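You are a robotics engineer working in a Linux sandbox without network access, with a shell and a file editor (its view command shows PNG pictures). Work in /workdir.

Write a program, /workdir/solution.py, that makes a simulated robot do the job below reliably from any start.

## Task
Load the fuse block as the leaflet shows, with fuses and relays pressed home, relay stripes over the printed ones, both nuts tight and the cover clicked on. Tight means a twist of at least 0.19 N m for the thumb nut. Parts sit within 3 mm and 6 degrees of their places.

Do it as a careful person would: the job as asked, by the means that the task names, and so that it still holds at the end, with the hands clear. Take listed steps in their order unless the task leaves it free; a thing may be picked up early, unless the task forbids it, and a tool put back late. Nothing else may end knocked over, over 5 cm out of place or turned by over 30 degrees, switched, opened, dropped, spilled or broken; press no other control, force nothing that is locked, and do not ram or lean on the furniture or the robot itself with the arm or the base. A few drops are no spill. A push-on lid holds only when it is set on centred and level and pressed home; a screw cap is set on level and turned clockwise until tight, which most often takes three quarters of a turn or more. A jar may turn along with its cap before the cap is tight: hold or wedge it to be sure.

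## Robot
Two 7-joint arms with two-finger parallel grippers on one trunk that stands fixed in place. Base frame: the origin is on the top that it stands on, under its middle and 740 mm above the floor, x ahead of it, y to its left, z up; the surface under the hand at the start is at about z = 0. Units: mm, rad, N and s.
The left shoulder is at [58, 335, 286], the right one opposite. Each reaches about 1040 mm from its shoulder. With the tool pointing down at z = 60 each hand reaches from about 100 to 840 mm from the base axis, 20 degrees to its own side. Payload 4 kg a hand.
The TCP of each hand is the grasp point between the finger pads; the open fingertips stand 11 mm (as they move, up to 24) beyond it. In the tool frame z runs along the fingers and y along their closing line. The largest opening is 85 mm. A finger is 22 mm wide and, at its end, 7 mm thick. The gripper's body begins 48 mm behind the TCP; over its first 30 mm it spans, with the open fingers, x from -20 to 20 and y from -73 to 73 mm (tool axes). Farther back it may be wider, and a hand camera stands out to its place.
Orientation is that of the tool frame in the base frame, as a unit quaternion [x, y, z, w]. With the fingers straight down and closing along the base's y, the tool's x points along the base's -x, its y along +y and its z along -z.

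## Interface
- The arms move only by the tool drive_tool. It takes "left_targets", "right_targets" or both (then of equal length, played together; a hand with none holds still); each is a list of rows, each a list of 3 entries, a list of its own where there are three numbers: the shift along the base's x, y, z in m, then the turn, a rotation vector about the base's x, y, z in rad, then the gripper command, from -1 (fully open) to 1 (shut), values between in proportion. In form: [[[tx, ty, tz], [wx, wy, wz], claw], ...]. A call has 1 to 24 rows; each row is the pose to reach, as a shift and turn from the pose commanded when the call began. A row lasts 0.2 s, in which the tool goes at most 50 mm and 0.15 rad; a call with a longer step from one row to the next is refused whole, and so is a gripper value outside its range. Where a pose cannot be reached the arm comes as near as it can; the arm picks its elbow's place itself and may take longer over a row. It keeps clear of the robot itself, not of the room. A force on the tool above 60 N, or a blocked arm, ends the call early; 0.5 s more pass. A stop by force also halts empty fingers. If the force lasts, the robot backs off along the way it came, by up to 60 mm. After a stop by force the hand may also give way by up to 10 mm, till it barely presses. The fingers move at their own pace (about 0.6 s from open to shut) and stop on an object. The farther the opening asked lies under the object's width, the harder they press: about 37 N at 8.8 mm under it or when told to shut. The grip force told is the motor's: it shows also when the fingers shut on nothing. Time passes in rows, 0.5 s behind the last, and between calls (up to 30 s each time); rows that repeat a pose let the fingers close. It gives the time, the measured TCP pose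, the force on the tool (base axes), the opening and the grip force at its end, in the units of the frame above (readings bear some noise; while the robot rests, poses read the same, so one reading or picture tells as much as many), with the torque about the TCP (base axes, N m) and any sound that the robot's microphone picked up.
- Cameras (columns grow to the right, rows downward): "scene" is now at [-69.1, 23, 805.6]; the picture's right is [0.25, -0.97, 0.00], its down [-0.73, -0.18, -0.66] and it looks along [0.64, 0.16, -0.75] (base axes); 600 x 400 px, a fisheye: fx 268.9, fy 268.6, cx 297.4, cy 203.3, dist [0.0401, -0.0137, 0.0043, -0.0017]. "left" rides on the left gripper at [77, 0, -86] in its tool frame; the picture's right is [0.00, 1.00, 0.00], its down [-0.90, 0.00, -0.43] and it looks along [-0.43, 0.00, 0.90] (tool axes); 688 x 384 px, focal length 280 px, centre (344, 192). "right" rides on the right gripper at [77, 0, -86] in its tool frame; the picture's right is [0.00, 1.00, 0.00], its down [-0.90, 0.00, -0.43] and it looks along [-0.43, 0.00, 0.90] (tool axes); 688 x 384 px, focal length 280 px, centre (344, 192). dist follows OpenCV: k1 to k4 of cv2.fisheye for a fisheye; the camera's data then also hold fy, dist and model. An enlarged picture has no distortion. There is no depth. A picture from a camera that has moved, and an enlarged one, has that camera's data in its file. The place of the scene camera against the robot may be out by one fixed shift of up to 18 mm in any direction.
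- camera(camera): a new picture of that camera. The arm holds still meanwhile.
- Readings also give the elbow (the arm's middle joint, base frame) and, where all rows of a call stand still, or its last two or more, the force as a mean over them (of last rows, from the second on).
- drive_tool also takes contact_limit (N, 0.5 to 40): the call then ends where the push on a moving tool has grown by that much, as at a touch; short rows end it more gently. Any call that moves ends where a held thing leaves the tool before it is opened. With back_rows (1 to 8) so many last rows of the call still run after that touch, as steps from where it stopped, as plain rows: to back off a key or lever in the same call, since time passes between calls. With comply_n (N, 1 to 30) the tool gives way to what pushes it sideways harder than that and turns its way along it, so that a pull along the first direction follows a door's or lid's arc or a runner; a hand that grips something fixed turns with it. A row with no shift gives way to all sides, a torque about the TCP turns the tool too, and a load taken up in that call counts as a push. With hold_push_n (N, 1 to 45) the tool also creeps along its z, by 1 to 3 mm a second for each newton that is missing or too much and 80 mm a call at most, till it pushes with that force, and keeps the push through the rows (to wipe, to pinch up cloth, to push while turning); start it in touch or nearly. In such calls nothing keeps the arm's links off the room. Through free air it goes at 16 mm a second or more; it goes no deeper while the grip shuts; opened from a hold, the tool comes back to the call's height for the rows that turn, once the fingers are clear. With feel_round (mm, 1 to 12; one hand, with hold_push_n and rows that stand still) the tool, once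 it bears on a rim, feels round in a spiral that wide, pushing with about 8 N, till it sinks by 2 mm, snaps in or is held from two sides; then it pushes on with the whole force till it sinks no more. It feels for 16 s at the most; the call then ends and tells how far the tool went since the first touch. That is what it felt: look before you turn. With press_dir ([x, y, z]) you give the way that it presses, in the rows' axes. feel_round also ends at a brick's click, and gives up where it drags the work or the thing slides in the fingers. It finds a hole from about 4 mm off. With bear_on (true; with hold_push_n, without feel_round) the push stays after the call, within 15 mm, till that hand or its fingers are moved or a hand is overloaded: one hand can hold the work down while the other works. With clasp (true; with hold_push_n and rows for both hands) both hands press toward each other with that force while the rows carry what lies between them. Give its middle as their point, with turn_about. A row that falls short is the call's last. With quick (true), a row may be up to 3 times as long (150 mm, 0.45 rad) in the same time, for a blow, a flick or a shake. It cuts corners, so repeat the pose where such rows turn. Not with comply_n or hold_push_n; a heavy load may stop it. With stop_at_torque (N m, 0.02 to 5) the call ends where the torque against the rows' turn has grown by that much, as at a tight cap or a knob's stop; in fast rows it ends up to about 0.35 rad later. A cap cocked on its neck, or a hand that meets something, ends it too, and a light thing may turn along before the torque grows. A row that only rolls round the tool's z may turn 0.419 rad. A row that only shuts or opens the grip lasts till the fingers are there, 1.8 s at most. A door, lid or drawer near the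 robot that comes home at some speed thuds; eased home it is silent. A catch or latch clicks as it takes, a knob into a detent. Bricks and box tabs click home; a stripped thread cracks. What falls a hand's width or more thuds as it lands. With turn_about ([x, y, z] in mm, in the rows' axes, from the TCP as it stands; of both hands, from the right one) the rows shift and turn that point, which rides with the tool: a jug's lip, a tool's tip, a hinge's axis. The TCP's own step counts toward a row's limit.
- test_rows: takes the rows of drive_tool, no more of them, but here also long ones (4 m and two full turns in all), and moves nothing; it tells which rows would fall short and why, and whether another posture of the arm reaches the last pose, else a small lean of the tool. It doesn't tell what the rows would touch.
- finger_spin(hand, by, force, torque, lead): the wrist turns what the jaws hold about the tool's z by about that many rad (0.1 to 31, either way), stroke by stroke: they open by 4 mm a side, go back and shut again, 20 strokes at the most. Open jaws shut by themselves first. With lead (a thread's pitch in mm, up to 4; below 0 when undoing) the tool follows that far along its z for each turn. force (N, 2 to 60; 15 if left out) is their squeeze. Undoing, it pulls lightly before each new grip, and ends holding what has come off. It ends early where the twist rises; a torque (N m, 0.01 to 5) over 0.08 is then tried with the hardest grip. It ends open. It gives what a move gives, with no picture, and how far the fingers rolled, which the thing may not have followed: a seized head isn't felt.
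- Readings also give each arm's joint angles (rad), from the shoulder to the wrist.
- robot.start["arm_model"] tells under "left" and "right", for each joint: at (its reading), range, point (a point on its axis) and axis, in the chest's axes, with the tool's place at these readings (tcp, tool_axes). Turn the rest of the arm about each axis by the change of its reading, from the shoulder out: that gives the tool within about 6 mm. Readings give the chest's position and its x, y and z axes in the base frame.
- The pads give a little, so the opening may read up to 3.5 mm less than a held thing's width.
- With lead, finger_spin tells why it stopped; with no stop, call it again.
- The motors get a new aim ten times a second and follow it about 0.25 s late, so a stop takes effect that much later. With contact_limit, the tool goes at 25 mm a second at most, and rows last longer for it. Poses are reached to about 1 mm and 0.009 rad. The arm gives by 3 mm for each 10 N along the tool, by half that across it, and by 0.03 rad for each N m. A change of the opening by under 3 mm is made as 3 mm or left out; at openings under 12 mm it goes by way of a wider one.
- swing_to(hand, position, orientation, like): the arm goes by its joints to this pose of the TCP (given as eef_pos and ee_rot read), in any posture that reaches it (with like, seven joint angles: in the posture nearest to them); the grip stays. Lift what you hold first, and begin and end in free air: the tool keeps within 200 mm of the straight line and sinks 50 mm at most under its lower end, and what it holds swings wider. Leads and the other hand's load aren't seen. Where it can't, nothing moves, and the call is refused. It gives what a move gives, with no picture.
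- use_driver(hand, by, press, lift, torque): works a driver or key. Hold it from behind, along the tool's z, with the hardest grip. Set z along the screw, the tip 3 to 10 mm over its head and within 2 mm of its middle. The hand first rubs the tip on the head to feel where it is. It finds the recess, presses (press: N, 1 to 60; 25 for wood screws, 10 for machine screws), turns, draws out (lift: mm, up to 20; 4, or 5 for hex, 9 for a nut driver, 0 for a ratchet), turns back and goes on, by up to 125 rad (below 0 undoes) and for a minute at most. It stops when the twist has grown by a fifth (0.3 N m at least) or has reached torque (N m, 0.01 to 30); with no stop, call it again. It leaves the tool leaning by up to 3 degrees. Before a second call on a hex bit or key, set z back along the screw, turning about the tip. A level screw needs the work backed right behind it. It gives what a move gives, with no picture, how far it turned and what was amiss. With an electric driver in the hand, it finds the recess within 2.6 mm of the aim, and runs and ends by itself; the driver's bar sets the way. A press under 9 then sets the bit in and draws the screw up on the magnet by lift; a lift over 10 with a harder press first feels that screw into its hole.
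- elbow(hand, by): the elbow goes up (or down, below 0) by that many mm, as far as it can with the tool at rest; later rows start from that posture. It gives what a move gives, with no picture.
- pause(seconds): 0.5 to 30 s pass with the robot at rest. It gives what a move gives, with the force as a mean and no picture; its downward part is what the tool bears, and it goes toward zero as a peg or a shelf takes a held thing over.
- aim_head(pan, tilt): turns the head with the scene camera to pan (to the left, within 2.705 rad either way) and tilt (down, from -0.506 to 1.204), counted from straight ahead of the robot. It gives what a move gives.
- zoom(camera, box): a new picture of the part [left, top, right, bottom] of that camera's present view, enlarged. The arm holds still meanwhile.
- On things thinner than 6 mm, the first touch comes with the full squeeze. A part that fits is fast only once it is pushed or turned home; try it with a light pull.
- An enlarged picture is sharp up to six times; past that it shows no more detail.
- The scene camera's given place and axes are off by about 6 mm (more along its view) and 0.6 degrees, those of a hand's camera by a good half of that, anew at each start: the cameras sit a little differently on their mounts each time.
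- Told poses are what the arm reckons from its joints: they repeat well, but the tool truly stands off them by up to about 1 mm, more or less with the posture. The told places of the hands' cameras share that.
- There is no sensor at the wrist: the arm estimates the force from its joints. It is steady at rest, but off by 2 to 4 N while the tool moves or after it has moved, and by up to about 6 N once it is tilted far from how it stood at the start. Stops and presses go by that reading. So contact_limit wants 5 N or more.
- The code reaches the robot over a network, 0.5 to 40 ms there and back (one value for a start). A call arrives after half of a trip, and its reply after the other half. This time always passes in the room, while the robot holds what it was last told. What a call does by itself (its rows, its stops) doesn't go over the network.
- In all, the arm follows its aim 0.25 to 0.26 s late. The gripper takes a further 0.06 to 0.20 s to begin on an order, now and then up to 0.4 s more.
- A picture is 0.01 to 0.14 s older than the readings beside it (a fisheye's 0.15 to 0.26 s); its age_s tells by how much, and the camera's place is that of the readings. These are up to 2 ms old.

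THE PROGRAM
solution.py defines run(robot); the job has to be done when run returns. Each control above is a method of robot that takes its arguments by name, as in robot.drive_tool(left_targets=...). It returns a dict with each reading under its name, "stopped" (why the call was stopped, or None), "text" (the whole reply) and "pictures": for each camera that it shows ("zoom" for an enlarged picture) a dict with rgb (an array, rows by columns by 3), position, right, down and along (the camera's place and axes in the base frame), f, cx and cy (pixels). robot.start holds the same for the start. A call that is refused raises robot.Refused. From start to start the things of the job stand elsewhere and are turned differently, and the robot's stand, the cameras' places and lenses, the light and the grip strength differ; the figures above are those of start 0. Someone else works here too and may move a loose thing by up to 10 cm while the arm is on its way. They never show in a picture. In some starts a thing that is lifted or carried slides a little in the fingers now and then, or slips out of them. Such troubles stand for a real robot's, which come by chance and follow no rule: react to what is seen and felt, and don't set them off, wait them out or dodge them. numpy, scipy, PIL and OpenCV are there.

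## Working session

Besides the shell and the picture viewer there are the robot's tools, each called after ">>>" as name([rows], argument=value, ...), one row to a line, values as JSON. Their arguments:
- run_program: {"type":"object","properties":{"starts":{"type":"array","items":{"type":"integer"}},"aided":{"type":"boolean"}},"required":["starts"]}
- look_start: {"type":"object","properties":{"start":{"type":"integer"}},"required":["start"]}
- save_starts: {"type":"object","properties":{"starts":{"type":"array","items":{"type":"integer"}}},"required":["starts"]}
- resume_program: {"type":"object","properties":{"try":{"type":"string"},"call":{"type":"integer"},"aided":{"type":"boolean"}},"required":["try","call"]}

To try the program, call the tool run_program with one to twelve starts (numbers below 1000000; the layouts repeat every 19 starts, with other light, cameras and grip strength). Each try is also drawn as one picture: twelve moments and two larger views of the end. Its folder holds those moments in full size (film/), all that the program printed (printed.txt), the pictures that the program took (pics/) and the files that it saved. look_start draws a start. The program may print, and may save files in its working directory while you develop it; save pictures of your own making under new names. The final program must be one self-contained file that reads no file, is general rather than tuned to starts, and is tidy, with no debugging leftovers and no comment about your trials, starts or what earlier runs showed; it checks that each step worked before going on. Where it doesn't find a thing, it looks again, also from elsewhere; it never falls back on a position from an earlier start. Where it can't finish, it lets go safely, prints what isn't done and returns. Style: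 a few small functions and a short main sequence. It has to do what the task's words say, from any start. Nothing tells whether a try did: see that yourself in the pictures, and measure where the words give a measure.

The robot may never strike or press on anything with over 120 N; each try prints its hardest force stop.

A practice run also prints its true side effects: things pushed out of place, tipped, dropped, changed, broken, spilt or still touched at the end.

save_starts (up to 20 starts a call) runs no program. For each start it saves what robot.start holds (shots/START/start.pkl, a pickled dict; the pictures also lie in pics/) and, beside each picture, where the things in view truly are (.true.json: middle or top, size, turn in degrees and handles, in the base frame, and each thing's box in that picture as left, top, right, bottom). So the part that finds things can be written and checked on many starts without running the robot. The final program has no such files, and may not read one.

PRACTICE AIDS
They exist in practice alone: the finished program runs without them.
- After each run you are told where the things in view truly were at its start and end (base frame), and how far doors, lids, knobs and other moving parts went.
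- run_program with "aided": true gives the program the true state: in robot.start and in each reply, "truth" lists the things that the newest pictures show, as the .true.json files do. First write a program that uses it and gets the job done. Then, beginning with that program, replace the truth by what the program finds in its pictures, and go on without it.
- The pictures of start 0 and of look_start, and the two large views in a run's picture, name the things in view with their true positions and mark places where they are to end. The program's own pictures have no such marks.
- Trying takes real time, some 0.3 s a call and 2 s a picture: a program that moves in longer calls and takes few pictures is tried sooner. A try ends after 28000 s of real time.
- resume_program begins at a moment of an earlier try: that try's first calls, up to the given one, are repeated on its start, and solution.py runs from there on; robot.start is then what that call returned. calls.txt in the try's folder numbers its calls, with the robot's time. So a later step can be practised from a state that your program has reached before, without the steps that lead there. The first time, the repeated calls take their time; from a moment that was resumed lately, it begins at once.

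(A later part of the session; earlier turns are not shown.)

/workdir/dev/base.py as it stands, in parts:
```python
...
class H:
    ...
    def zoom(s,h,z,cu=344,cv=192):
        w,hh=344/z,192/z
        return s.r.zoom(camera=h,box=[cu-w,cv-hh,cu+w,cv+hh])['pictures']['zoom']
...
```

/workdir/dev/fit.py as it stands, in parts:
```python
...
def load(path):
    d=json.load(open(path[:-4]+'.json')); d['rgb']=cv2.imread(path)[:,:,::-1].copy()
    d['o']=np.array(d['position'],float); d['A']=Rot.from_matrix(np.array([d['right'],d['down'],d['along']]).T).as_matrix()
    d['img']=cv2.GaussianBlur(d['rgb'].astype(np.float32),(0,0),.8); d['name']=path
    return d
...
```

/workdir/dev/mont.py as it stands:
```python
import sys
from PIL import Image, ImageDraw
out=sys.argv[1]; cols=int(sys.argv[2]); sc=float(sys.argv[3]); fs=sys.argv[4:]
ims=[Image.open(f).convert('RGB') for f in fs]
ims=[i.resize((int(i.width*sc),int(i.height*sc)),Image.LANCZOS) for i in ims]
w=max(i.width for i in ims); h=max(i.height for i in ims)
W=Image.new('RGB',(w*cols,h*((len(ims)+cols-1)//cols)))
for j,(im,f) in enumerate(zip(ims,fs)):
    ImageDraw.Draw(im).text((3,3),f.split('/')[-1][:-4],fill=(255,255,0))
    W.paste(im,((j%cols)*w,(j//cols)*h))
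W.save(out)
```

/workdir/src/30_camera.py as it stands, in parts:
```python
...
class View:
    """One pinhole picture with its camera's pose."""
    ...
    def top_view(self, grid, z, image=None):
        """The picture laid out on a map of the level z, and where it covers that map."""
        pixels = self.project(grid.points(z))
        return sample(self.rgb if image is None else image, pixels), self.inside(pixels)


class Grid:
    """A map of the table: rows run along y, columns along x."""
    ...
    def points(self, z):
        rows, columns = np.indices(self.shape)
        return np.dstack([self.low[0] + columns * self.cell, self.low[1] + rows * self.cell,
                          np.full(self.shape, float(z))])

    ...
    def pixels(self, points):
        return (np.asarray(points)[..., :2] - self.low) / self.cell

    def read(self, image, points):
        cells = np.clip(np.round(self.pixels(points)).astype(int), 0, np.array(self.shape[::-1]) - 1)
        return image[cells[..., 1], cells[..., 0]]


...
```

>>> run_program(starts=[19], aided=true)

```text
start 19: the program ran to its end; ended at 121 s after 89 calls; force stops 0; side effects: none; picture: runs/011_start19/film.png
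truly, at the start (base frame, mm): fuse block middle [329.0, 52.0, 23.0], turned 91.0 degrees; main fuse link middle [446.0, -266.0, 8.0], turned 30.0 degrees; yellow fuse middle [222.0, -29.0, 5.0], turned 156.0 degrees; red fuse middle [64.0, 109.0, 5.0], turned 162.0 degrees; green fuse middle [186.0, 418.0, 5.0], turned -39.0 degrees; blue fuse middle [389.0, 447.0, 5.0], turned 63.0 degrees; yellow fuse middle [463.0, 266.0, 5.0], turned -34.0 degrees; orange fuse middle [407.0, 66.0, 5.0], turned 13.0 degrees; green fuse middle [438.0, 171.0, 5.0], turned -6.0 degrees; red fuse middle [163.0, 126.0, 5.0], turned -83.0 degrees; blue fuse middle [126.0, 280.0, 5.0], turned 42.0 degrees; relay middle [289.0, -298.0, 14.0], turned -2.0 degrees; relay middle [480.0, -164.0, 14.0], turned -128.0 degrees; relay middle [199.0, 91.0, 14.0], turned -101.0 degrees; thumb nut middle [149.0, -5.0, 7.0], turned 159.0 degrees; thumb nut middle [189.0, 60.0, 7.0], turned -172.0 degrees
truly, at the end (base frame, mm): fuse block middle [329.0, 52.0, 23.0], turned 91.0 degrees; main fuse link middle [446.0, -266.0, 8.0], turned 30.0 degrees; fuse puller middle [177.0, -112.0, 19.0], turned 72.0 degrees; yellow fuse middle [222.0, -29.0, 5.0], turned 156.0 degrees; red fuse middle [64.0, 109.0, 5.0], turned 162.0 degrees; green fuse middle [186.0, 418.0, 5.0], turned -39.0 degrees; blue fuse middle [389.0, 447.0, 5.0], turned 63.0 degrees; yellow fuse middle [463.0, 266.0, 5.0], turned -34.0 degrees; orange fuse middle [407.0, 66.0, 5.0], turned 13.0 degrees; green fuse middle [438.0, 171.0, 5.0], turned -6.0 degrees; red fuse middle [163.0, 126.0, 5.0], turned -83.0 degrees; blue fuse middle [126.0, 280.0, 5.0], turned 42.0 degrees; relay middle [289.0, -298.0, 14.0], turned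 -2.0 degrees; relay middle [480.0, -164.0, 14.0], turned -128.0 degrees; relay middle [199.0, 91.0, 14.0], turned -101.0 degrees; thumb nut middle [149.0, -5.0, 7.0], turned 159.0 degrees
left 5.5 [-0.04 -0.   -0.04 -0.    0.   -0.    0.  ] [0.458 0.004]
right 11.2 [ 0.07  0.    0.08  0.   -0.    0.    0.01] [0.548 0.003]
left 20.4 [ 0.02  0.    0.03 -0.   -0.01  0.01  0.01] [0.314 0.005]
left 26.8 [-0. -0.  0.  0.  0. -0.  0.] [0.875 0.001]
left 33.0 [ 0.   -0.    0.01 -0.   -0.01  0.    0.01] [0.402 0.003]
left 36.3 [-0.05  0.   -0.07  0.    0.04  0.01 -0.04] [0.698 0.007]
left 40.3 [-0.58  0.1  -0.72 -0.02  0.29  0.11 -0.31] [9.802 0.022]
left 44.8 [ 0.14  0.01  0.19 -0.   -0.1  -0.01  0.11] [4.547 0.007]
left 47.1 [ 0.02  0.    0.04 -0.01 -0.02 -0.    0.02] [2.12  0.005]
left 49.8 [-0.07  0.01 -0.11 -0.01  0.07  0.02 -0.05] [1.349 0.002]
left 51.6 [-0.03  0.   -0.05  0.    0.03  0.   -0.02] [1.282 0.007]
left 55.8 [ 0.  0.  0.  0.  0.  0. -0.] [0.362 0.005]
left 60.1 [ 0.03  0.    0.06  0.   -0.03 -0.    0.02] [1.085 0.007]
left 68.7 [-0.02 -0.   -0.02  0.    0.   -0.01  0.  ] [0.374 0.007]
right 75.1 [ 0.01 -0.    0.01  0.   -0.01 -0.01  0.01] [0.325 0.008]
right 81.4 [ 0.    0.   -0.   -0.01  0.    0.01 -0.01] [0.633 0.008]
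right 87.6 [-0.04  0.01 -0.05 -0.01  0.03  0.01 -0.03] [0.396 0.007]
right 90.7 [ 0.    0.    0.01 -0.   -0.01  0.    0.  ] [0.113 0.006]
right 93.8 [ 0.04  0.    0.06 -0.   -0.03  0.01  0.02] [0.36  0.005]
right 98.1 [-0.05  0.01 -0.07 -0.    0.02 -0.   -0.04] [1.248 0.004]
right 100.0 [-0.04  0.   -0.06 -0.    0.02 -0.01 -0.03] [0.915 0.004]
right 104.5 [ 0.03  0.    0.03 -0.   -0.01  0.01  0.01] [0.912 0.003]
right 107.2 [-0.05  0.   -0.09  0.    0.05 -0.02 -0.05] [0.562 0.004]
right 111.9 [-0.05 -0.   -0.07  0.    0.04 -0.02 -0.03] [0.532 0.01 ]
right 121.4 [ 0.1  0.   0.1  0.  -0.   0.  -0. ] [0.86  0.008]
```

```bash
cd /workdir; R=$(ls -d runs/* | tail -1); ls $R; python3 dev/mont.py pics/m.png 5 0.55 $(ls $R/pics/*zoom.png)
```

```text
calls.txt
film
film.png
log.json
pics
printed.txt
solution.py
truth.json
```

View /workdir/pics/m.png

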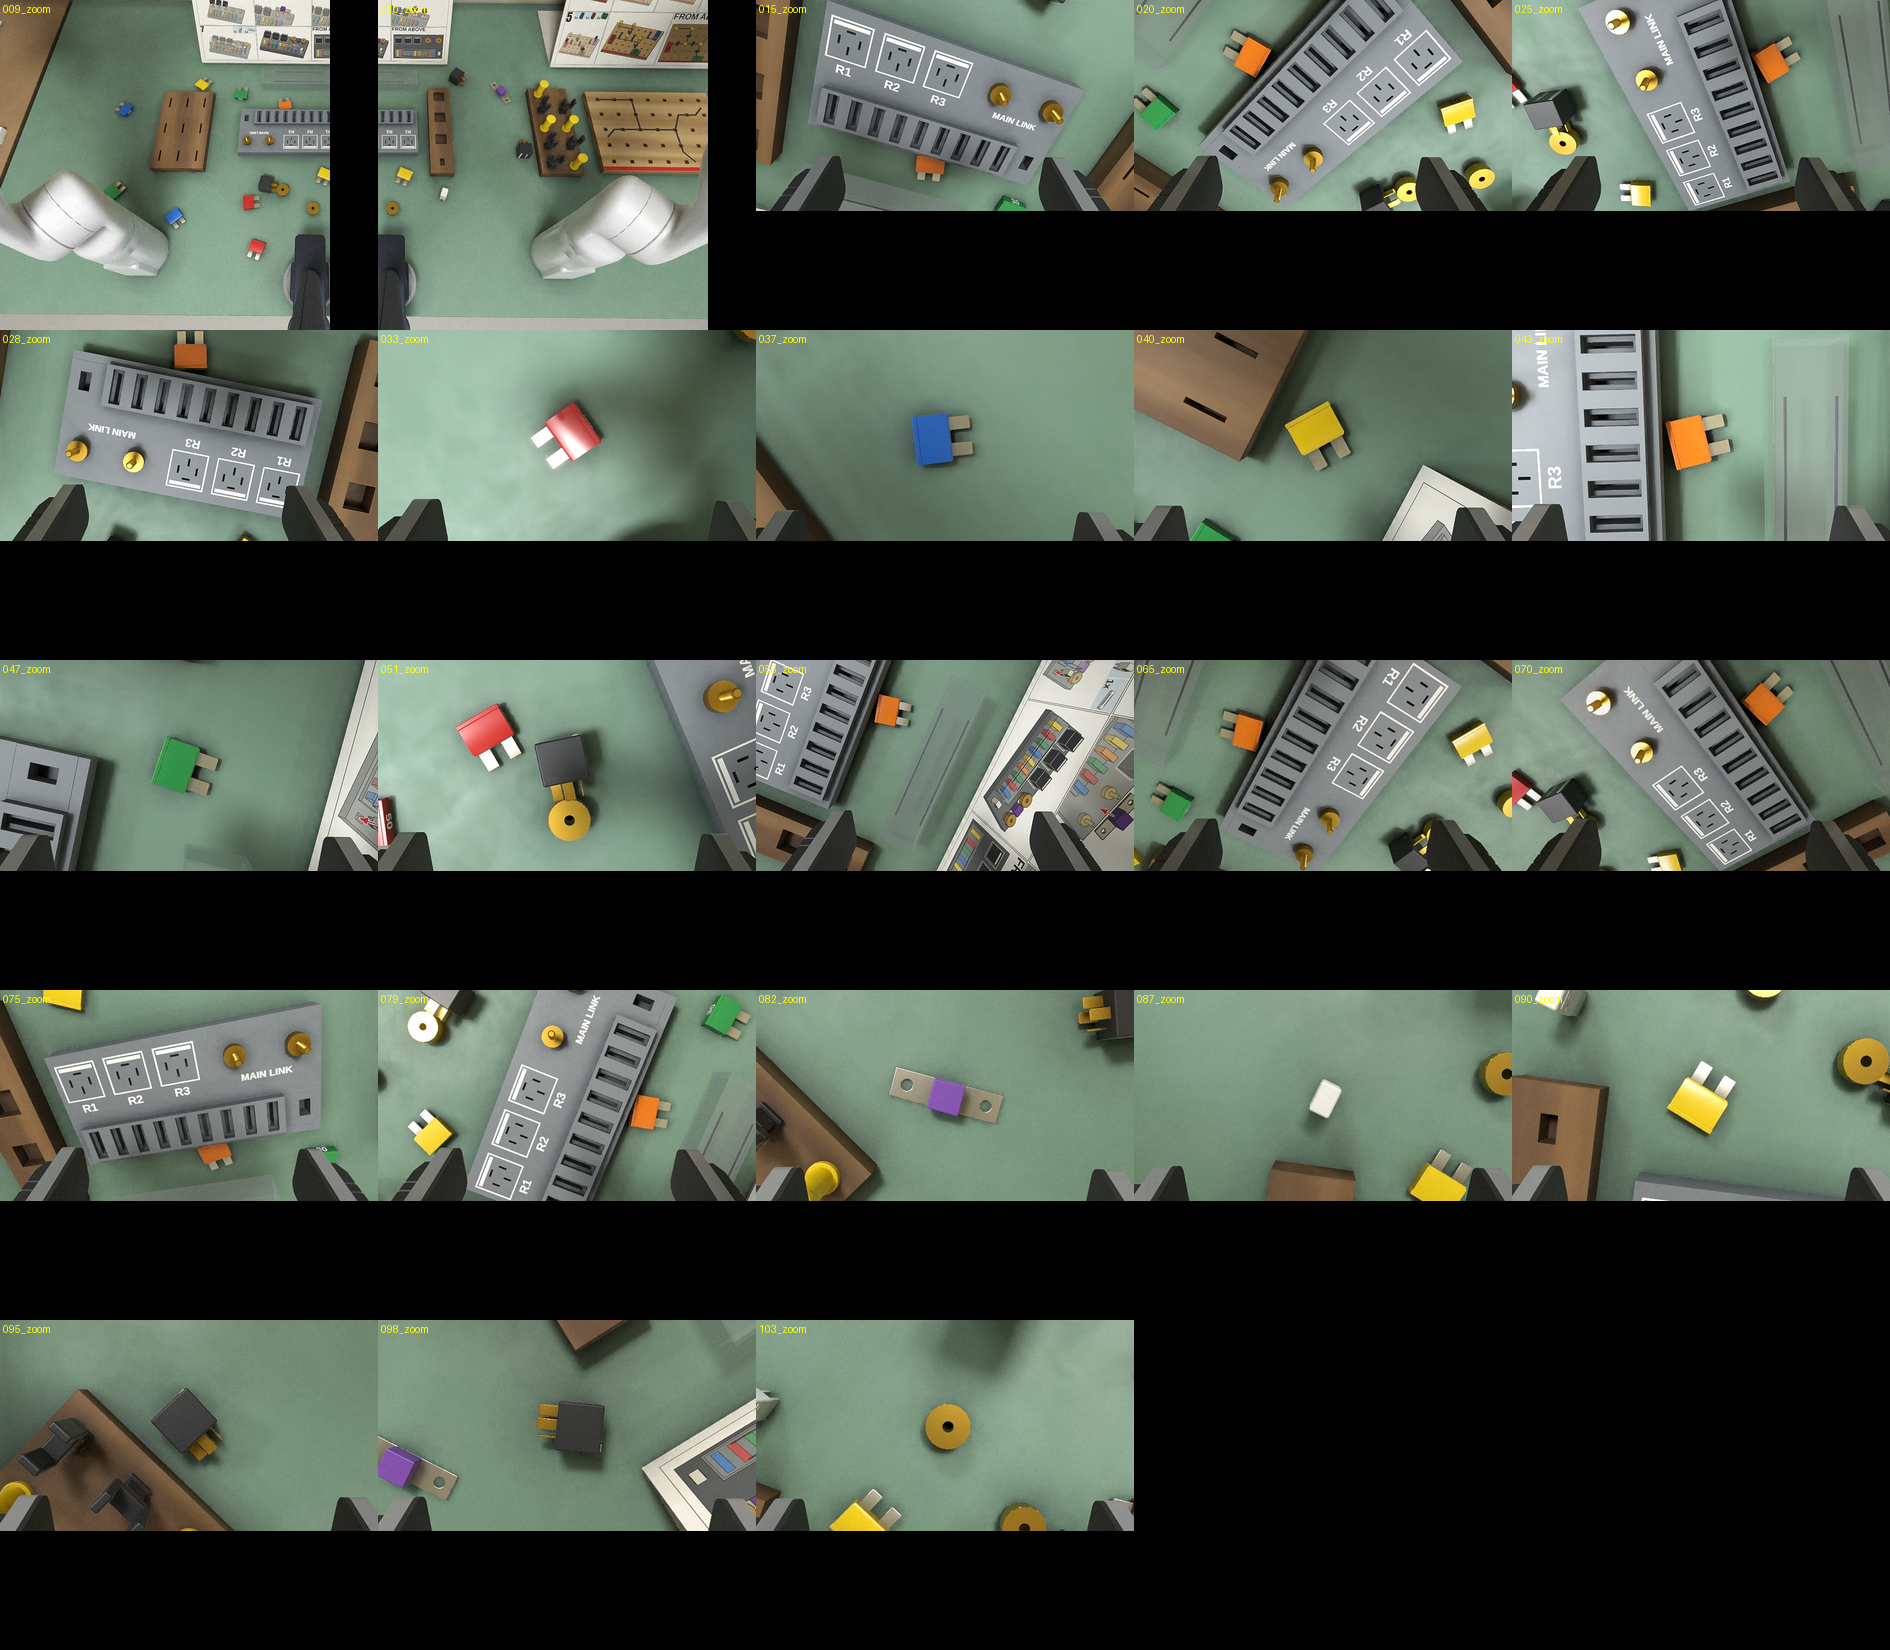

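```bash
cd /workdir; sed -i "s/        print(a.name,'%.1f'%rd\['time_s'\].*; return True/        return True/" dev/collect.py; cat src/10_geometry.py src/30_camera.py src/50_arm.py dev/collect.py > solution.py
```

```text
(no output)
```

>>> run_program(starts=[2,3,7,9,12,14,15,17], aided=true)

```text
start 2: the program ran to its end; ended at 103 s after 72 calls; force stops 0; side effects: none; picture: runs/012_start2/film.png
truly, at the start (base frame, mm): fuse block middle [330.0, 20.0, 23.0], turned -90.0 degrees; main fuse link middle [237.0, -264.0, 8.0], turned -160.0 degrees; fuse puller middle [324.0, -331.0, 19.0], turned 20.0 degrees; yellow fuse middle [169.0, 50.0, 5.0], turned -1.0 degrees; red fuse middle [498.0, 287.0, 5.0], turned -118.0 degrees; green fuse middle [392.0, 364.0, 5.0], turned -81.0 degrees; blue fuse middle [167.0, 296.0, 5.0], turned -172.0 degrees; yellow fuse middle [416.0, 66.0, 5.0], turned -1.0 degrees; orange fuse middle [232.0, 54.0, 5.0], turned -83.0 degrees; green fuse middle [94.0, 65.0, 5.0], turned 109.0 degrees; red fuse middle [216.0, -43.0, 5.0], turned 39.0 degrees; blue fuse middle [126.0, 229.0, 5.0], turned 36.0 degrees; relay middle [145.0, -48.0, 14.0], turned -42.0 degrees; relay middle [193.0, -200.0, 14.0], turned -87.0 degrees; relay middle [123.0, -258.0, 19.0], turned -82.0 degrees; thumb nut middle [126.0, -230.0, 7.0], turned 1.0 degrees
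truly, at the end (base frame, mm): fuse block middle [330.0, 20.0, 23.0], turned -90.0 degrees; main fuse link middle [237.0, -264.0, 8.0], turned -160.0 degrees; fuse puller middle [324.0, -331.0, 19.0], turned 20.0 degrees; yellow fuse middle [169.0, 50.0, 5.0], turned -1.0 degrees; red fuse middle [498.0, 287.0, 5.0], turned -118.0 degrees; green fuse middle [392.0, 364.0, 5.0], turned -81.0 degrees; blue fuse middle [167.0, 296.0, 5.0], turned -172.0 degrees; yellow fuse middle [416.0, 66.0, 5.0], turned -1.0 degrees; orange fuse middle [232.0, 54.0, 5.0], turned -83.0 degrees; green fuse middle [94.0, 65.0, 5.0], turned 109.0 degrees; red fuse middle [216.0, -43.0, 5.0], turned 39.0 degrees; blue fuse middle [126.0, 229.0, 5.0], turned 36.0 degrees; relay middle [145.0, -48.0, 14.0], turned -42.0 degrees; relay middle [193.0, -200.0, 14.0], turned -87.0 degrees; relay middle [123.0, -258.0, 19.0], turned -82.0 degrees; thumb nut middle [126.0, -230.0, 7.0], turned 1.0 degrees

start 3: the program ran to its end; ended at 113 s after 80 calls; force stops 0; side effects: none; picture: runs/012_start3/film.png
truly, at the start (base frame, mm): fuse block middle [250.0, -9.0, 23.0], turned 88.0 degrees; main fuse link middle [270.0, -248.0, 8.0], turned 69.0 degrees; fuse puller middle [193.0, -250.0, 19.0], turned -54.0 degrees; yellow fuse middle [207.0, 237.0, 5.0], turned -105.0 degrees; red fuse middle [147.0, 115.0, 5.0], turned -101.0 degrees; green fuse middle [429.0, 335.0, 5.0], turned -9.0 degrees; blue fuse middle [365.0, -6.0, 5.0], turned 11.0 degrees; yellow fuse middle [300.0, 145.0, 5.0], turned 159.0 degrees; orange fuse middle [491.0, 122.0, 5.0], turned 9.0 degrees; green fuse middle [383.0, 104.0, 5.0], turned -84.0 degrees; red fuse middle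 [308.0, 366.0, 5.0], turned 92.0 degrees; blue fuse middle [488.0, 190.0, 5.0], turned -155.0 degrees; relay middle [383.0, -346.0, 14.0], turned -96.0 degrees; relay middle [268.0, -344.0, 14.0], turned -85.0 degrees; relay middle [461.0, -211.0, 14.0], turned 159.0 degrees; thumb nut middle [140.0, -224.0, 7.0], turned 99.0 degrees
truly, at the end (base frame, mm): fuse block middle [250.0, -9.0, 23.0], turned 88.0 degrees; main fuse link middle [270.0, -248.0, 8.0], turned 69.0 degrees; fuse puller middle [193.0, -250.0, 19.0], turned -54.0 degrees; yellow fuse middle [207.0, 237.0, 5.0], turned -105.0 degrees; red fuse middle [147.0, 115.0, 5.0], turned -101.0 degrees; green fuse middle [429.0, 335.0, 5.0], turned -9.0 degrees; blue fuse middle [365.0, -6.0, 5.0], turned 11.0 degrees; yellow fuse middle [300.0, 145.0, 5.0], turned 159.0 degrees; orange fuse middle [491.0, 122.0, 5.0], turned 9.0 degrees; green fuse middle [383.0, 104.0, 5.0], turned -84.0 degrees; red fuse middle [308.0, 366.0, 5.0], turned 92.0 degrees; blue fuse middle [488.0, 190.0, 5.0], turned -155.0 degrees; relay middle [383.0, -346.0, 14.0], turned -96.0 degrees; relay middle [268.0, -344.0, 14.0], turned -85.0 degrees; relay middle [461.0, -211.0, 14.0], turned 159.0 degrees; thumb nut middle [140.0, -224.0, 7.0], turned 99.0 degrees

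start 7: the program ran to its end; ended at 123 s after 85 calls; force stops 0; side effects: none; picture: runs/012_start7/film.png
truly, at the start (base frame, mm): fuse block middle [333.0, -46.0, 23.0], turned -91.0 degrees; main fuse link middle [444.0, -365.0, 8.0], turned 98.0 degrees; fuse puller middle [483.0, -215.0, 19.0], turned -6.0 degrees; yellow fuse middle [119.0, 218.0, 5.0], turned 106.0 degrees; red fuse middle [157.0, 20.0, 5.0], turned 49.0 degrees; green fuse middle [163.0, 78.0, 5.0], turned -138.0 degrees; blue fuse middle [188.0, 290.0, 5.0], turned -57.0 degrees; yellow fuse middle [372.0, 340.0, 5.0], turned 83.0 degrees; orange fuse middle [223.0, -28.0, 5.0], turned 9.0 degrees; green fuse middle [442.0, 80.0, 5.0], turned 88.0 degrees; red fuse middle [236.0, 86.0, 5.0], turned 133.0 degrees; blue fuse middle [396.0, 270.0, 5.0], turned 85.0 degrees; relay middle [348.0, -374.0, 14.0], turned 175.0 degrees; relay middle [244.0, -361.0, 14.0], turned 21.0 degrees; relay middle [293.0, -333.0, 14.0], turned -161.0 degrees; thumb nut middle [171.0, -125.0, 7.0], turned -160.0 degrees
truly, at the end (base frame, mm): fuse block middle [333.0, -46.0, 23.0], turned -91.0 degrees; main fuse link middle [444.0, -365.0, 8.0], turned 98.0 degrees; fuse puller middle [483.0, -215.0, 19.0], turned -6.0 degrees; yellow fuse middle [119.0, 218.0, 5.0], turned 106.0 degrees; red fuse middle [157.0, 20.0, 5.0], turned 49.0 degrees; green fuse middle [163.0, 78.0, 5.0], turned -138.0 degrees; blue fuse middle [188.0, 290.0, 5.0], turned -57.0 degrees; yellow fuse middle [372.0, 340.0, 5.0], turned 83.0 degrees; orange fuse middle [223.0, -28.0, 5.0], turned 9.0 degrees; green fuse middle [442.0, 80.0, 5.0], turned 88.0 degrees; red fuse middle [236.0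, 86.0, 5.0], turned 133.0 degrees; blue fuse middle [396.0, 270.0, 5.0], turned 85.0 degrees; relay middle [348.0, -374.0, 14.0], turned 175.0 degrees; relay middle [244.0, -361.0, 14.0], turned 21.0 degrees; relay middle [293.0, -333.0, 14.0], turned -161.0 degrees; thumb nut middle [171.0, -125.0, 7.0], turned -160.0 degrees

start 9: the program ran to its end; ended at 105 s after 82 calls; force stops 0; side effects: none; picture: runs/012_start9/film.png
truly, at the start (base frame, mm): fuse block middle [378.0, -208.0, 23.0], turned 89.0 degrees; main fuse link middle [175.0, -374.0, 8.0], turned 136.0 degrees; fuse puller middle [147.0, -262.0, 19.0], turned 99.0 degrees; yellow fuse middle [341.0, 164.0, 5.0], turned -95.0 degrees; red fuse middle [541.0, 147.0, 5.0], turned 17.0 degrees; green fuse middle [470.0, 131.0, 5.0], turned -29.0 degrees; blue fuse middle [192.0, 59.0, 5.0], turned -19.0 degrees; yellow fuse middle [492.0, -231.0, 5.0], turned -151.0 degrees; orange fuse middle [481.0, -68.0, 5.0], turned -57.0 degrees; green fuse middle [83.0, 98.0, 5.0], turned -104.0 degrees; red fuse middle [474.0, 24.0, 5.0], turned -91.0 degrees; blue fuse middle [374.0, -56.0, 5.0], turned -82.0 degrees; relay middle [445.0, -459.0, 14.0], turned -131.0 degrees; relay middle [244.0, -411.0, 14.0], turned 131.0 degrees; relay middle [375.0, -414.0, 14.0], turned 149.0 degrees; thumb nut middle [253.0, -472.0, 7.0], turned 74.0 degrees
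truly, at the end (base frame, mm): fuse block middle [378.0, -208.0, 23.0], turned 89.0 degrees; main fuse link middle [175.0, -374.0, 8.0], turned 136.0 degrees; fuse puller middle [147.0, -262.0, 19.0], turned 99.0 degrees; yellow fuse middle [341.0, 164.0, 5.0], turned -95.0 degrees; red fuse middle [541.0, 147.0, 5.0], turned 17.0 degrees; green fuse middle [470.0, 131.0, 5.0], turned -29.0 degrees; blue fuse middle [192.0, 59.0, 5.0], turned -19.0 degrees; yellow fuse middle [492.0, -231.0, 5.0], turned -151.0 degrees; orange fuse middle [481.0, -68.0, 5.0], turned -57.0 degrees; green fuse middle [83.0, 98.0, 5.0], turned -104.0 degrees; red fuse middle [474.0, 24.0, 5.0], turned -91.0 degrees; blue fuse middle [374.0, -56.0, 5.0], turned -82.0 degrees; relay middle [445.0, -459.0, 14.0], turned -131.0 degrees; relay middle [244.0, -411.0, 14.0], turned 131.0 degrees; relay middle [375.0, -414.0, 14.0], turned 149.0 degrees; thumb nut middle [70.0, -443.0, 7.0], turned 134.0 degrees

start 12: the program ran to its end; ended at 116 s after 80 calls; force stops 0; side effects: none; picture: runs/012_start12/film.png
truly, at the start (base frame, mm): fuse block middle [320.0, 46.0, 23.0], turned -86.0 degrees; main fuse link middle [506.0, -254.0, 8.0], turned -17.0 degrees; yellow fuse middle [472.0, 194.0, 5.0], turned -64.0 degrees; red fuse middle [79.0, 133.0, 5.0], turned 69.0 degrees; green fuse middle [343.0, 302.0, 26.0], turned -90.0 degrees; blue fuse middle [481.0, 262.0, 5.0], turned 8.0 degrees; yellow fuse middle [172.0, 205.0, 5.0], turned -46.0 degrees; orange fuse middle [195.0, 69.0, 5.0], turned 101.0 degrees; green fuse middle [419.0, 136.0, 5.0], turned 14.0 degrees; red fuse middle [398.0, 349.0, 5.0], turned 27.0 degrees; blue fuse middle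 [329.0, 392.0, 5.0], turned -143.0 degrees; relay middle [169.0, -127.0, 14.0], turned 165.0 degrees; relay middle [227.0, -230.0, 14.0], turned 105.0 degrees; relay middle [318.0, -265.0, 14.0], turned -68.0 degrees; thumb nut middle [126.0, -206.0, 7.0], turned -134.0 degrees; thumb nut middle [220.0, -31.0, 7.0], turned 81.0 degrees
truly, at the end (base frame, mm): fuse block middle [320.0, 46.0, 23.0], turned -86.0 degrees; main fuse link middle [506.0, -254.0, 8.0], turned -17.0 degrees; fuse puller middle [168.0, 21.0, 19.0], turned 5.0 degrees; yellow fuse middle [472.0, 194.0, 5.0], turned -64.0 degrees; red fuse middle [79.0, 133.0, 5.0], turned 69.0 degrees; green fuse middle [343.0, 302.0, 26.0], turned -90.0 degrees; blue fuse middle [481.0, 262.0, 5.0], turned 8.0 degrees; yellow fuse middle [172.0, 205.0, 5.0], turned -46.0 degrees; orange fuse middle [195.0, 69.0, 5.0], turned 101.0 degrees; green fuse middle [419.0, 136.0, 5.0], turned 14.0 degrees; red fuse middle [398.0, 349.0, 5.0], turned 27.0 degrees; blue fuse middle [329.0, 392.0, 5.0], turned -143.0 degrees; relay middle [169.0, -127.0, 14.0], turned 165.0 degrees; relay middle [227.0, -230.0, 14.0], turned 105.0 degrees; relay middle [318.0, -265.0, 14.0], turned -68.0 degrees; thumb nut middle [126.0, -206.0, 7.0], turned -134.0 degrees

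start 14: the program ran to its end; ended at 116 s after 85 calls; force stops 0; side effects: none; picture: runs/012_start14/film.png
truly, at the start (base frame, mm): fuse block middle [338.0, 3.0, 23.0], turned -91.0 degrees; main fuse link middle [506.0, -257.0, 8.0], turned 135.0 degrees; yellow fuse middle [468.0, 143.0, 5.0], turned 63.0 degrees; red fuse middle [73.0, 178.0, 5.0], turned -41.0 degrees; green fuse middle [455.0, 206.0, 5.0], turned -176.0 degrees; blue fuse middle [292.0, 161.0, 5.0], turned -17.0 degrees; yellow fuse middle [365.0, 404.0, 5.0], turned 125.0 degrees; orange fuse middle [178.0, 93.0, 5.0], turned -103.0 degrees; green fuse middle [486.0, 285.0, 5.0], turned -32.0 degrees; red fuse middle [402.0, 155.0, 5.0], turned 92.0 degrees; blue fuse middle [502.0, 210.0, 5.0], turned 8.0 degrees; relay middle [172.0, -158.0, 14.0], turned 142.0 degrees; relay middle [225.0, 1.0, 14.0], turned 173.0 degrees; relay middle [379.0, -227.0, 16.0], turned 25.0 degrees; thumb nut middle [244.0, -235.0, 7.0], turned 121.0 degrees; thumb nut middle [368.0, -251.0, 7.0], turned 152.0 degrees
truly, at the end (base frame, mm): fuse block middle [338.0, 3.0, 23.0], turned -91.0 degrees; main fuse link middle [506.0, -257.0, 8.0], turned 135.0 degrees; yellow fuse middle [468.0, 143.0, 5.0], turned 63.0 degrees; red fuse middle [73.0, 178.0, 5.0], turned -41.0 degrees; green fuse middle [455.0, 206.0, 5.0], turned -176.0 degrees; blue fuse middle [292.0, 161.0, 5.0], turned -17.0 degrees; yellow fuse middle [365.0, 404.0, 5.0], turned 125.0 degrees; orange fuse middle [178.0, 93.0, 5.0], turned -103.0 degrees; green fuse middle [486.0, 285.0, 5.0], turned -32.0 degrees; red fuse middle [402.0, 155.0, 5.0], turned 92.0 degrees; blue fuse middle [502.0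, 210.0, 5.0], turned 8.0 degrees; relay middle [172.0, -158.0, 14.0], turned 142.0 degrees; relay middle [225.0, 1.0, 14.0], turned 173.0 degrees; relay middle [379.0, -227.0, 16.0], turned 25.0 degrees; thumb nut middle [244.0, -235.0, 7.0], turned 121.0 degrees; thumb nut middle [368.0, -251.0, 7.0], turned 152.0 degrees

start 15: the program ran to its end; ended at 111 s after 86 calls; force stops 0; side effects: none; picture: runs/012_start15/film.png
truly, at the start (base frame, mm): fuse block middle [198.0, 11.0, 23.0], turned -90.0 degrees; main fuse link middle [528.0, -149.0, 8.0], turned 9.0 degrees; yellow fuse middle [127.0, 195.0, 5.0], turned 53.0 degrees; red fuse middle [310.0, 46.0, 5.0], turned -165.0 degrees; green fuse middle [361.0, 363.0, 5.0], turned 121.0 degrees; blue fuse middle [430.0, 390.0, 5.0], turned 82.0 degrees; yellow fuse middle [336.0, 102.0, 5.0], turned -179.0 degrees; orange fuse middle [463.0, 186.0, 5.0], turned -61.0 degrees; green fuse middle [336.0, -15.0, 5.0], turned 56.0 degrees; red fuse middle [167.0, 273.0, 5.0], turned -41.0 degrees; blue fuse middle [81.0, 81.0, 5.0], turned 63.0 degrees; relay middle [416.0, -93.0, 14.0], turned 147.0 degrees; relay middle [219.0, -210.0, 14.0], turned 1.0 degrees; relay middle [417.0, -304.0, 14.0], turned 117.0 degrees; thumb nut middle [289.0, -223.0, 7.0], turned 29.0 degrees; thumb nut middle [322.0, -88.0, 7.0], turned -24.0 degrees
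truly, at the end (base frame, mm): fuse block middle [198.0, 11.0, 23.0], turned -90.0 degrees; main fuse link middle [528.0, -149.0, 8.0], turned 9.0 degrees; fuse puller middle [295.0, -322.0, 19.0], turned 65.0 degrees; yellow fuse middle [127.0, 195.0, 5.0], turned 53.0 degrees; red fuse middle [310.0, 46.0, 5.0], turned -165.0 degrees; green fuse middle [361.0, 363.0, 5.0], turned 121.0 degrees; blue fuse middle [430.0, 390.0, 5.0], turned 82.0 degrees; yellow fuse middle [336.0, 102.0, 5.0], turned -179.0 degrees; orange fuse middle [463.0, 186.0, 5.0], turned -61.0 degrees; green fuse middle [336.0, -15.0, 5.0], turned 56.0 degrees; red fuse middle [167.0, 273.0, 5.0], turned -41.0 degrees; blue fuse middle [81.0, 81.0, 5.0], turned 63.0 degrees; relay middle [416.0, -93.0, 14.0], turned 147.0 degrees; relay middle [219.0, -210.0, 14.0], turned 1.0 degrees; relay middle [417.0, -304.0, 14.0], turned 117.0 degrees; thumb nut middle [289.0, -223.0, 7.0], turned 29.0 degrees

start 17: the program ran to its end; ended at 127 s after 86 calls; force stops 0; side effects: none; picture: runs/012_start17/film.png
truly, at the start (base frame, mm): fuse block middle [323.0, 141.0, 23.0], turned -91.0 degrees; main fuse link middle [273.0, -163.0, 8.0], turned 82.0 degrees; yellow fuse middle [374.0, 441.0, 5.0], turned -158.0 degrees; red fuse middle [220.0, 64.0, 5.0], turned 59.0 degrees; green fuse middle [568.0, 301.0, 5.0], turned -46.0 degrees; blue fuse middle [243.0, 453.0, 5.0], turned -161.0 degrees; yellow fuse middle [191.0, 341.0, 5.0], turned -92.0 degrees; orange fuse middle [467.0, 283.0, 5.0], turned -76.0 degrees; green fuse middle [130.0, 67.0, 5.0], turned 135.0 degrees; red fuse middle [140.0, 247.0, 5.0], turned 99.0 degrees; blue fuse middle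 [558.0, 244.0, 5.0], turned -84.0 degrees; relay middle [294.0, -28.0, 14.0], turned -175.0 degrees; relay middle [214.0, 194.0, 14.0], turned 156.0 degrees; relay middle [407.0, -156.0, 14.0], turned 162.0 degrees; thumb nut middle [100.0, 144.0, 7.0], turned 130.0 degrees; thumb nut middle [367.0, -209.0, 7.0], turned -65.0 degrees
truly, at the end (base frame, mm): fuse block middle [323.0, 141.0, 23.0], turned -91.0 degrees; main fuse link middle [273.0, -163.0, 8.0], turned 82.0 degrees; yellow fuse middle [374.0, 441.0, 5.0], turned -158.0 degrees; red fuse middle [220.0, 64.0, 5.0], turned 59.0 degrees; green fuse middle [568.0, 301.0, 5.0], turned -46.0 degrees; blue fuse middle [243.0, 453.0, 5.0], turned -161.0 degrees; yellow fuse middle [191.0, 341.0, 5.0], turned -92.0 degrees; orange fuse middle [467.0, 283.0, 5.0], turned -76.0 degrees; green fuse middle [130.0, 67.0, 5.0], turned 135.0 degrees; red fuse middle [140.0, 247.0, 5.0], turned 99.0 degrees; blue fuse middle [558.0, 244.0, 5.0], turned -84.0 degrees; relay middle [294.0, -28.0, 14.0], turned -175.0 degrees; relay middle [214.0, 194.0, 14.0], turned 156.0 degrees; relay middle [407.0, -156.0, 14.0], turned 162.0 degrees; thumb nut middle [100.0, 144.0, 7.0], turned 130.0 degrees; thumb nut middle [367.0, -209.0, 7.0], turned -65.0 degrees
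```

```bash
cd /workdir; cat > dev/common.py <<'E'
import glob, json, sys, os, time
import numpy as np, cv2
np.set_printoptions(precision=2, suppress=True, linewidth=200)
def source(upto=99):
    return ''.join(open(f).read() for f in sorted(glob.glob('/workdir/src/*.py')) if int(os.path.basename(f)[:2])<=upto)
def pic(path):
    d=json.load(open(path[:-4]+'.json')); d['rgb']=cv2.imread(path)[:,:,::-1].copy(); return d
def save(path,im): cv2.imwrite(path,np.clip(im,0,255).astype(np.uint8)[:,:,::-1])
def tile(ims,cols):
    h=max(i.shape[0] for i in ims); w=max(i.shape[1] for i in ims); W=np.zeros((h*((len(ims)+cols-1)//cols),w*cols,3),np.uint8)
    for j,i in enumerate(ims): W[(j//cols)*h:(j//cols)*h+i.shape[0],(j%cols)*w:(j%cols)*w+i.shape[1]]=np.clip(i,0,255)
    return W
DATA=sorted(glob.glob('/workdir/runs/011_*')+glob.glob('/workdir/runs/012_*'))
E
cat > dev/t1.py <<'E'
from common import *
exec(source())
out=[]
for r in DATA:
    fs=sorted(glob.glob(r+'/pics/*zoom.png'))[:2]; g=Grid((-120,-620),(720,620),2)
    a,ma=View(pic(fs[0])).top_view(g,0); b,mb=View(pic(fs[1])).top_view(g,0)
    im=np.where((ma&((g.points(0)[...,1]>0)|~mb))[...,None],a,b*mb[...,None]).copy()
    for t in json.load(open(r+'/truth.json')):
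        cv2.circle(im,tuple(g.pixels(t['centre']).astype(int)),2,(255,0,255),-1)
    im=np.ascontiguousarray(im.transpose(1,0,2)[::-1,::-1]); cv2.putText(im,r[-7:],(5,15),0,.5,(255,0,0)); out.append(im)
    print(r,View(pic(fs[0])).f)
save('/workdir/pics/m.png',tile(out,3))
E
cd dev; python3 t1.py
```

```text
/workdir/runs/011_start19 701.4
/workdir/runs/012_start12 702.2
/workdir/runs/012_start14 701.4
/workdir/runs/012_start15 701.8
/workdir/runs/012_start17 701.8
/workdir/runs/012_start2 701.8
/workdir/runs/012_start3 701.8
/workdir/runs/012_start7 701.4
/workdir/runs/012_start9 701.4
```

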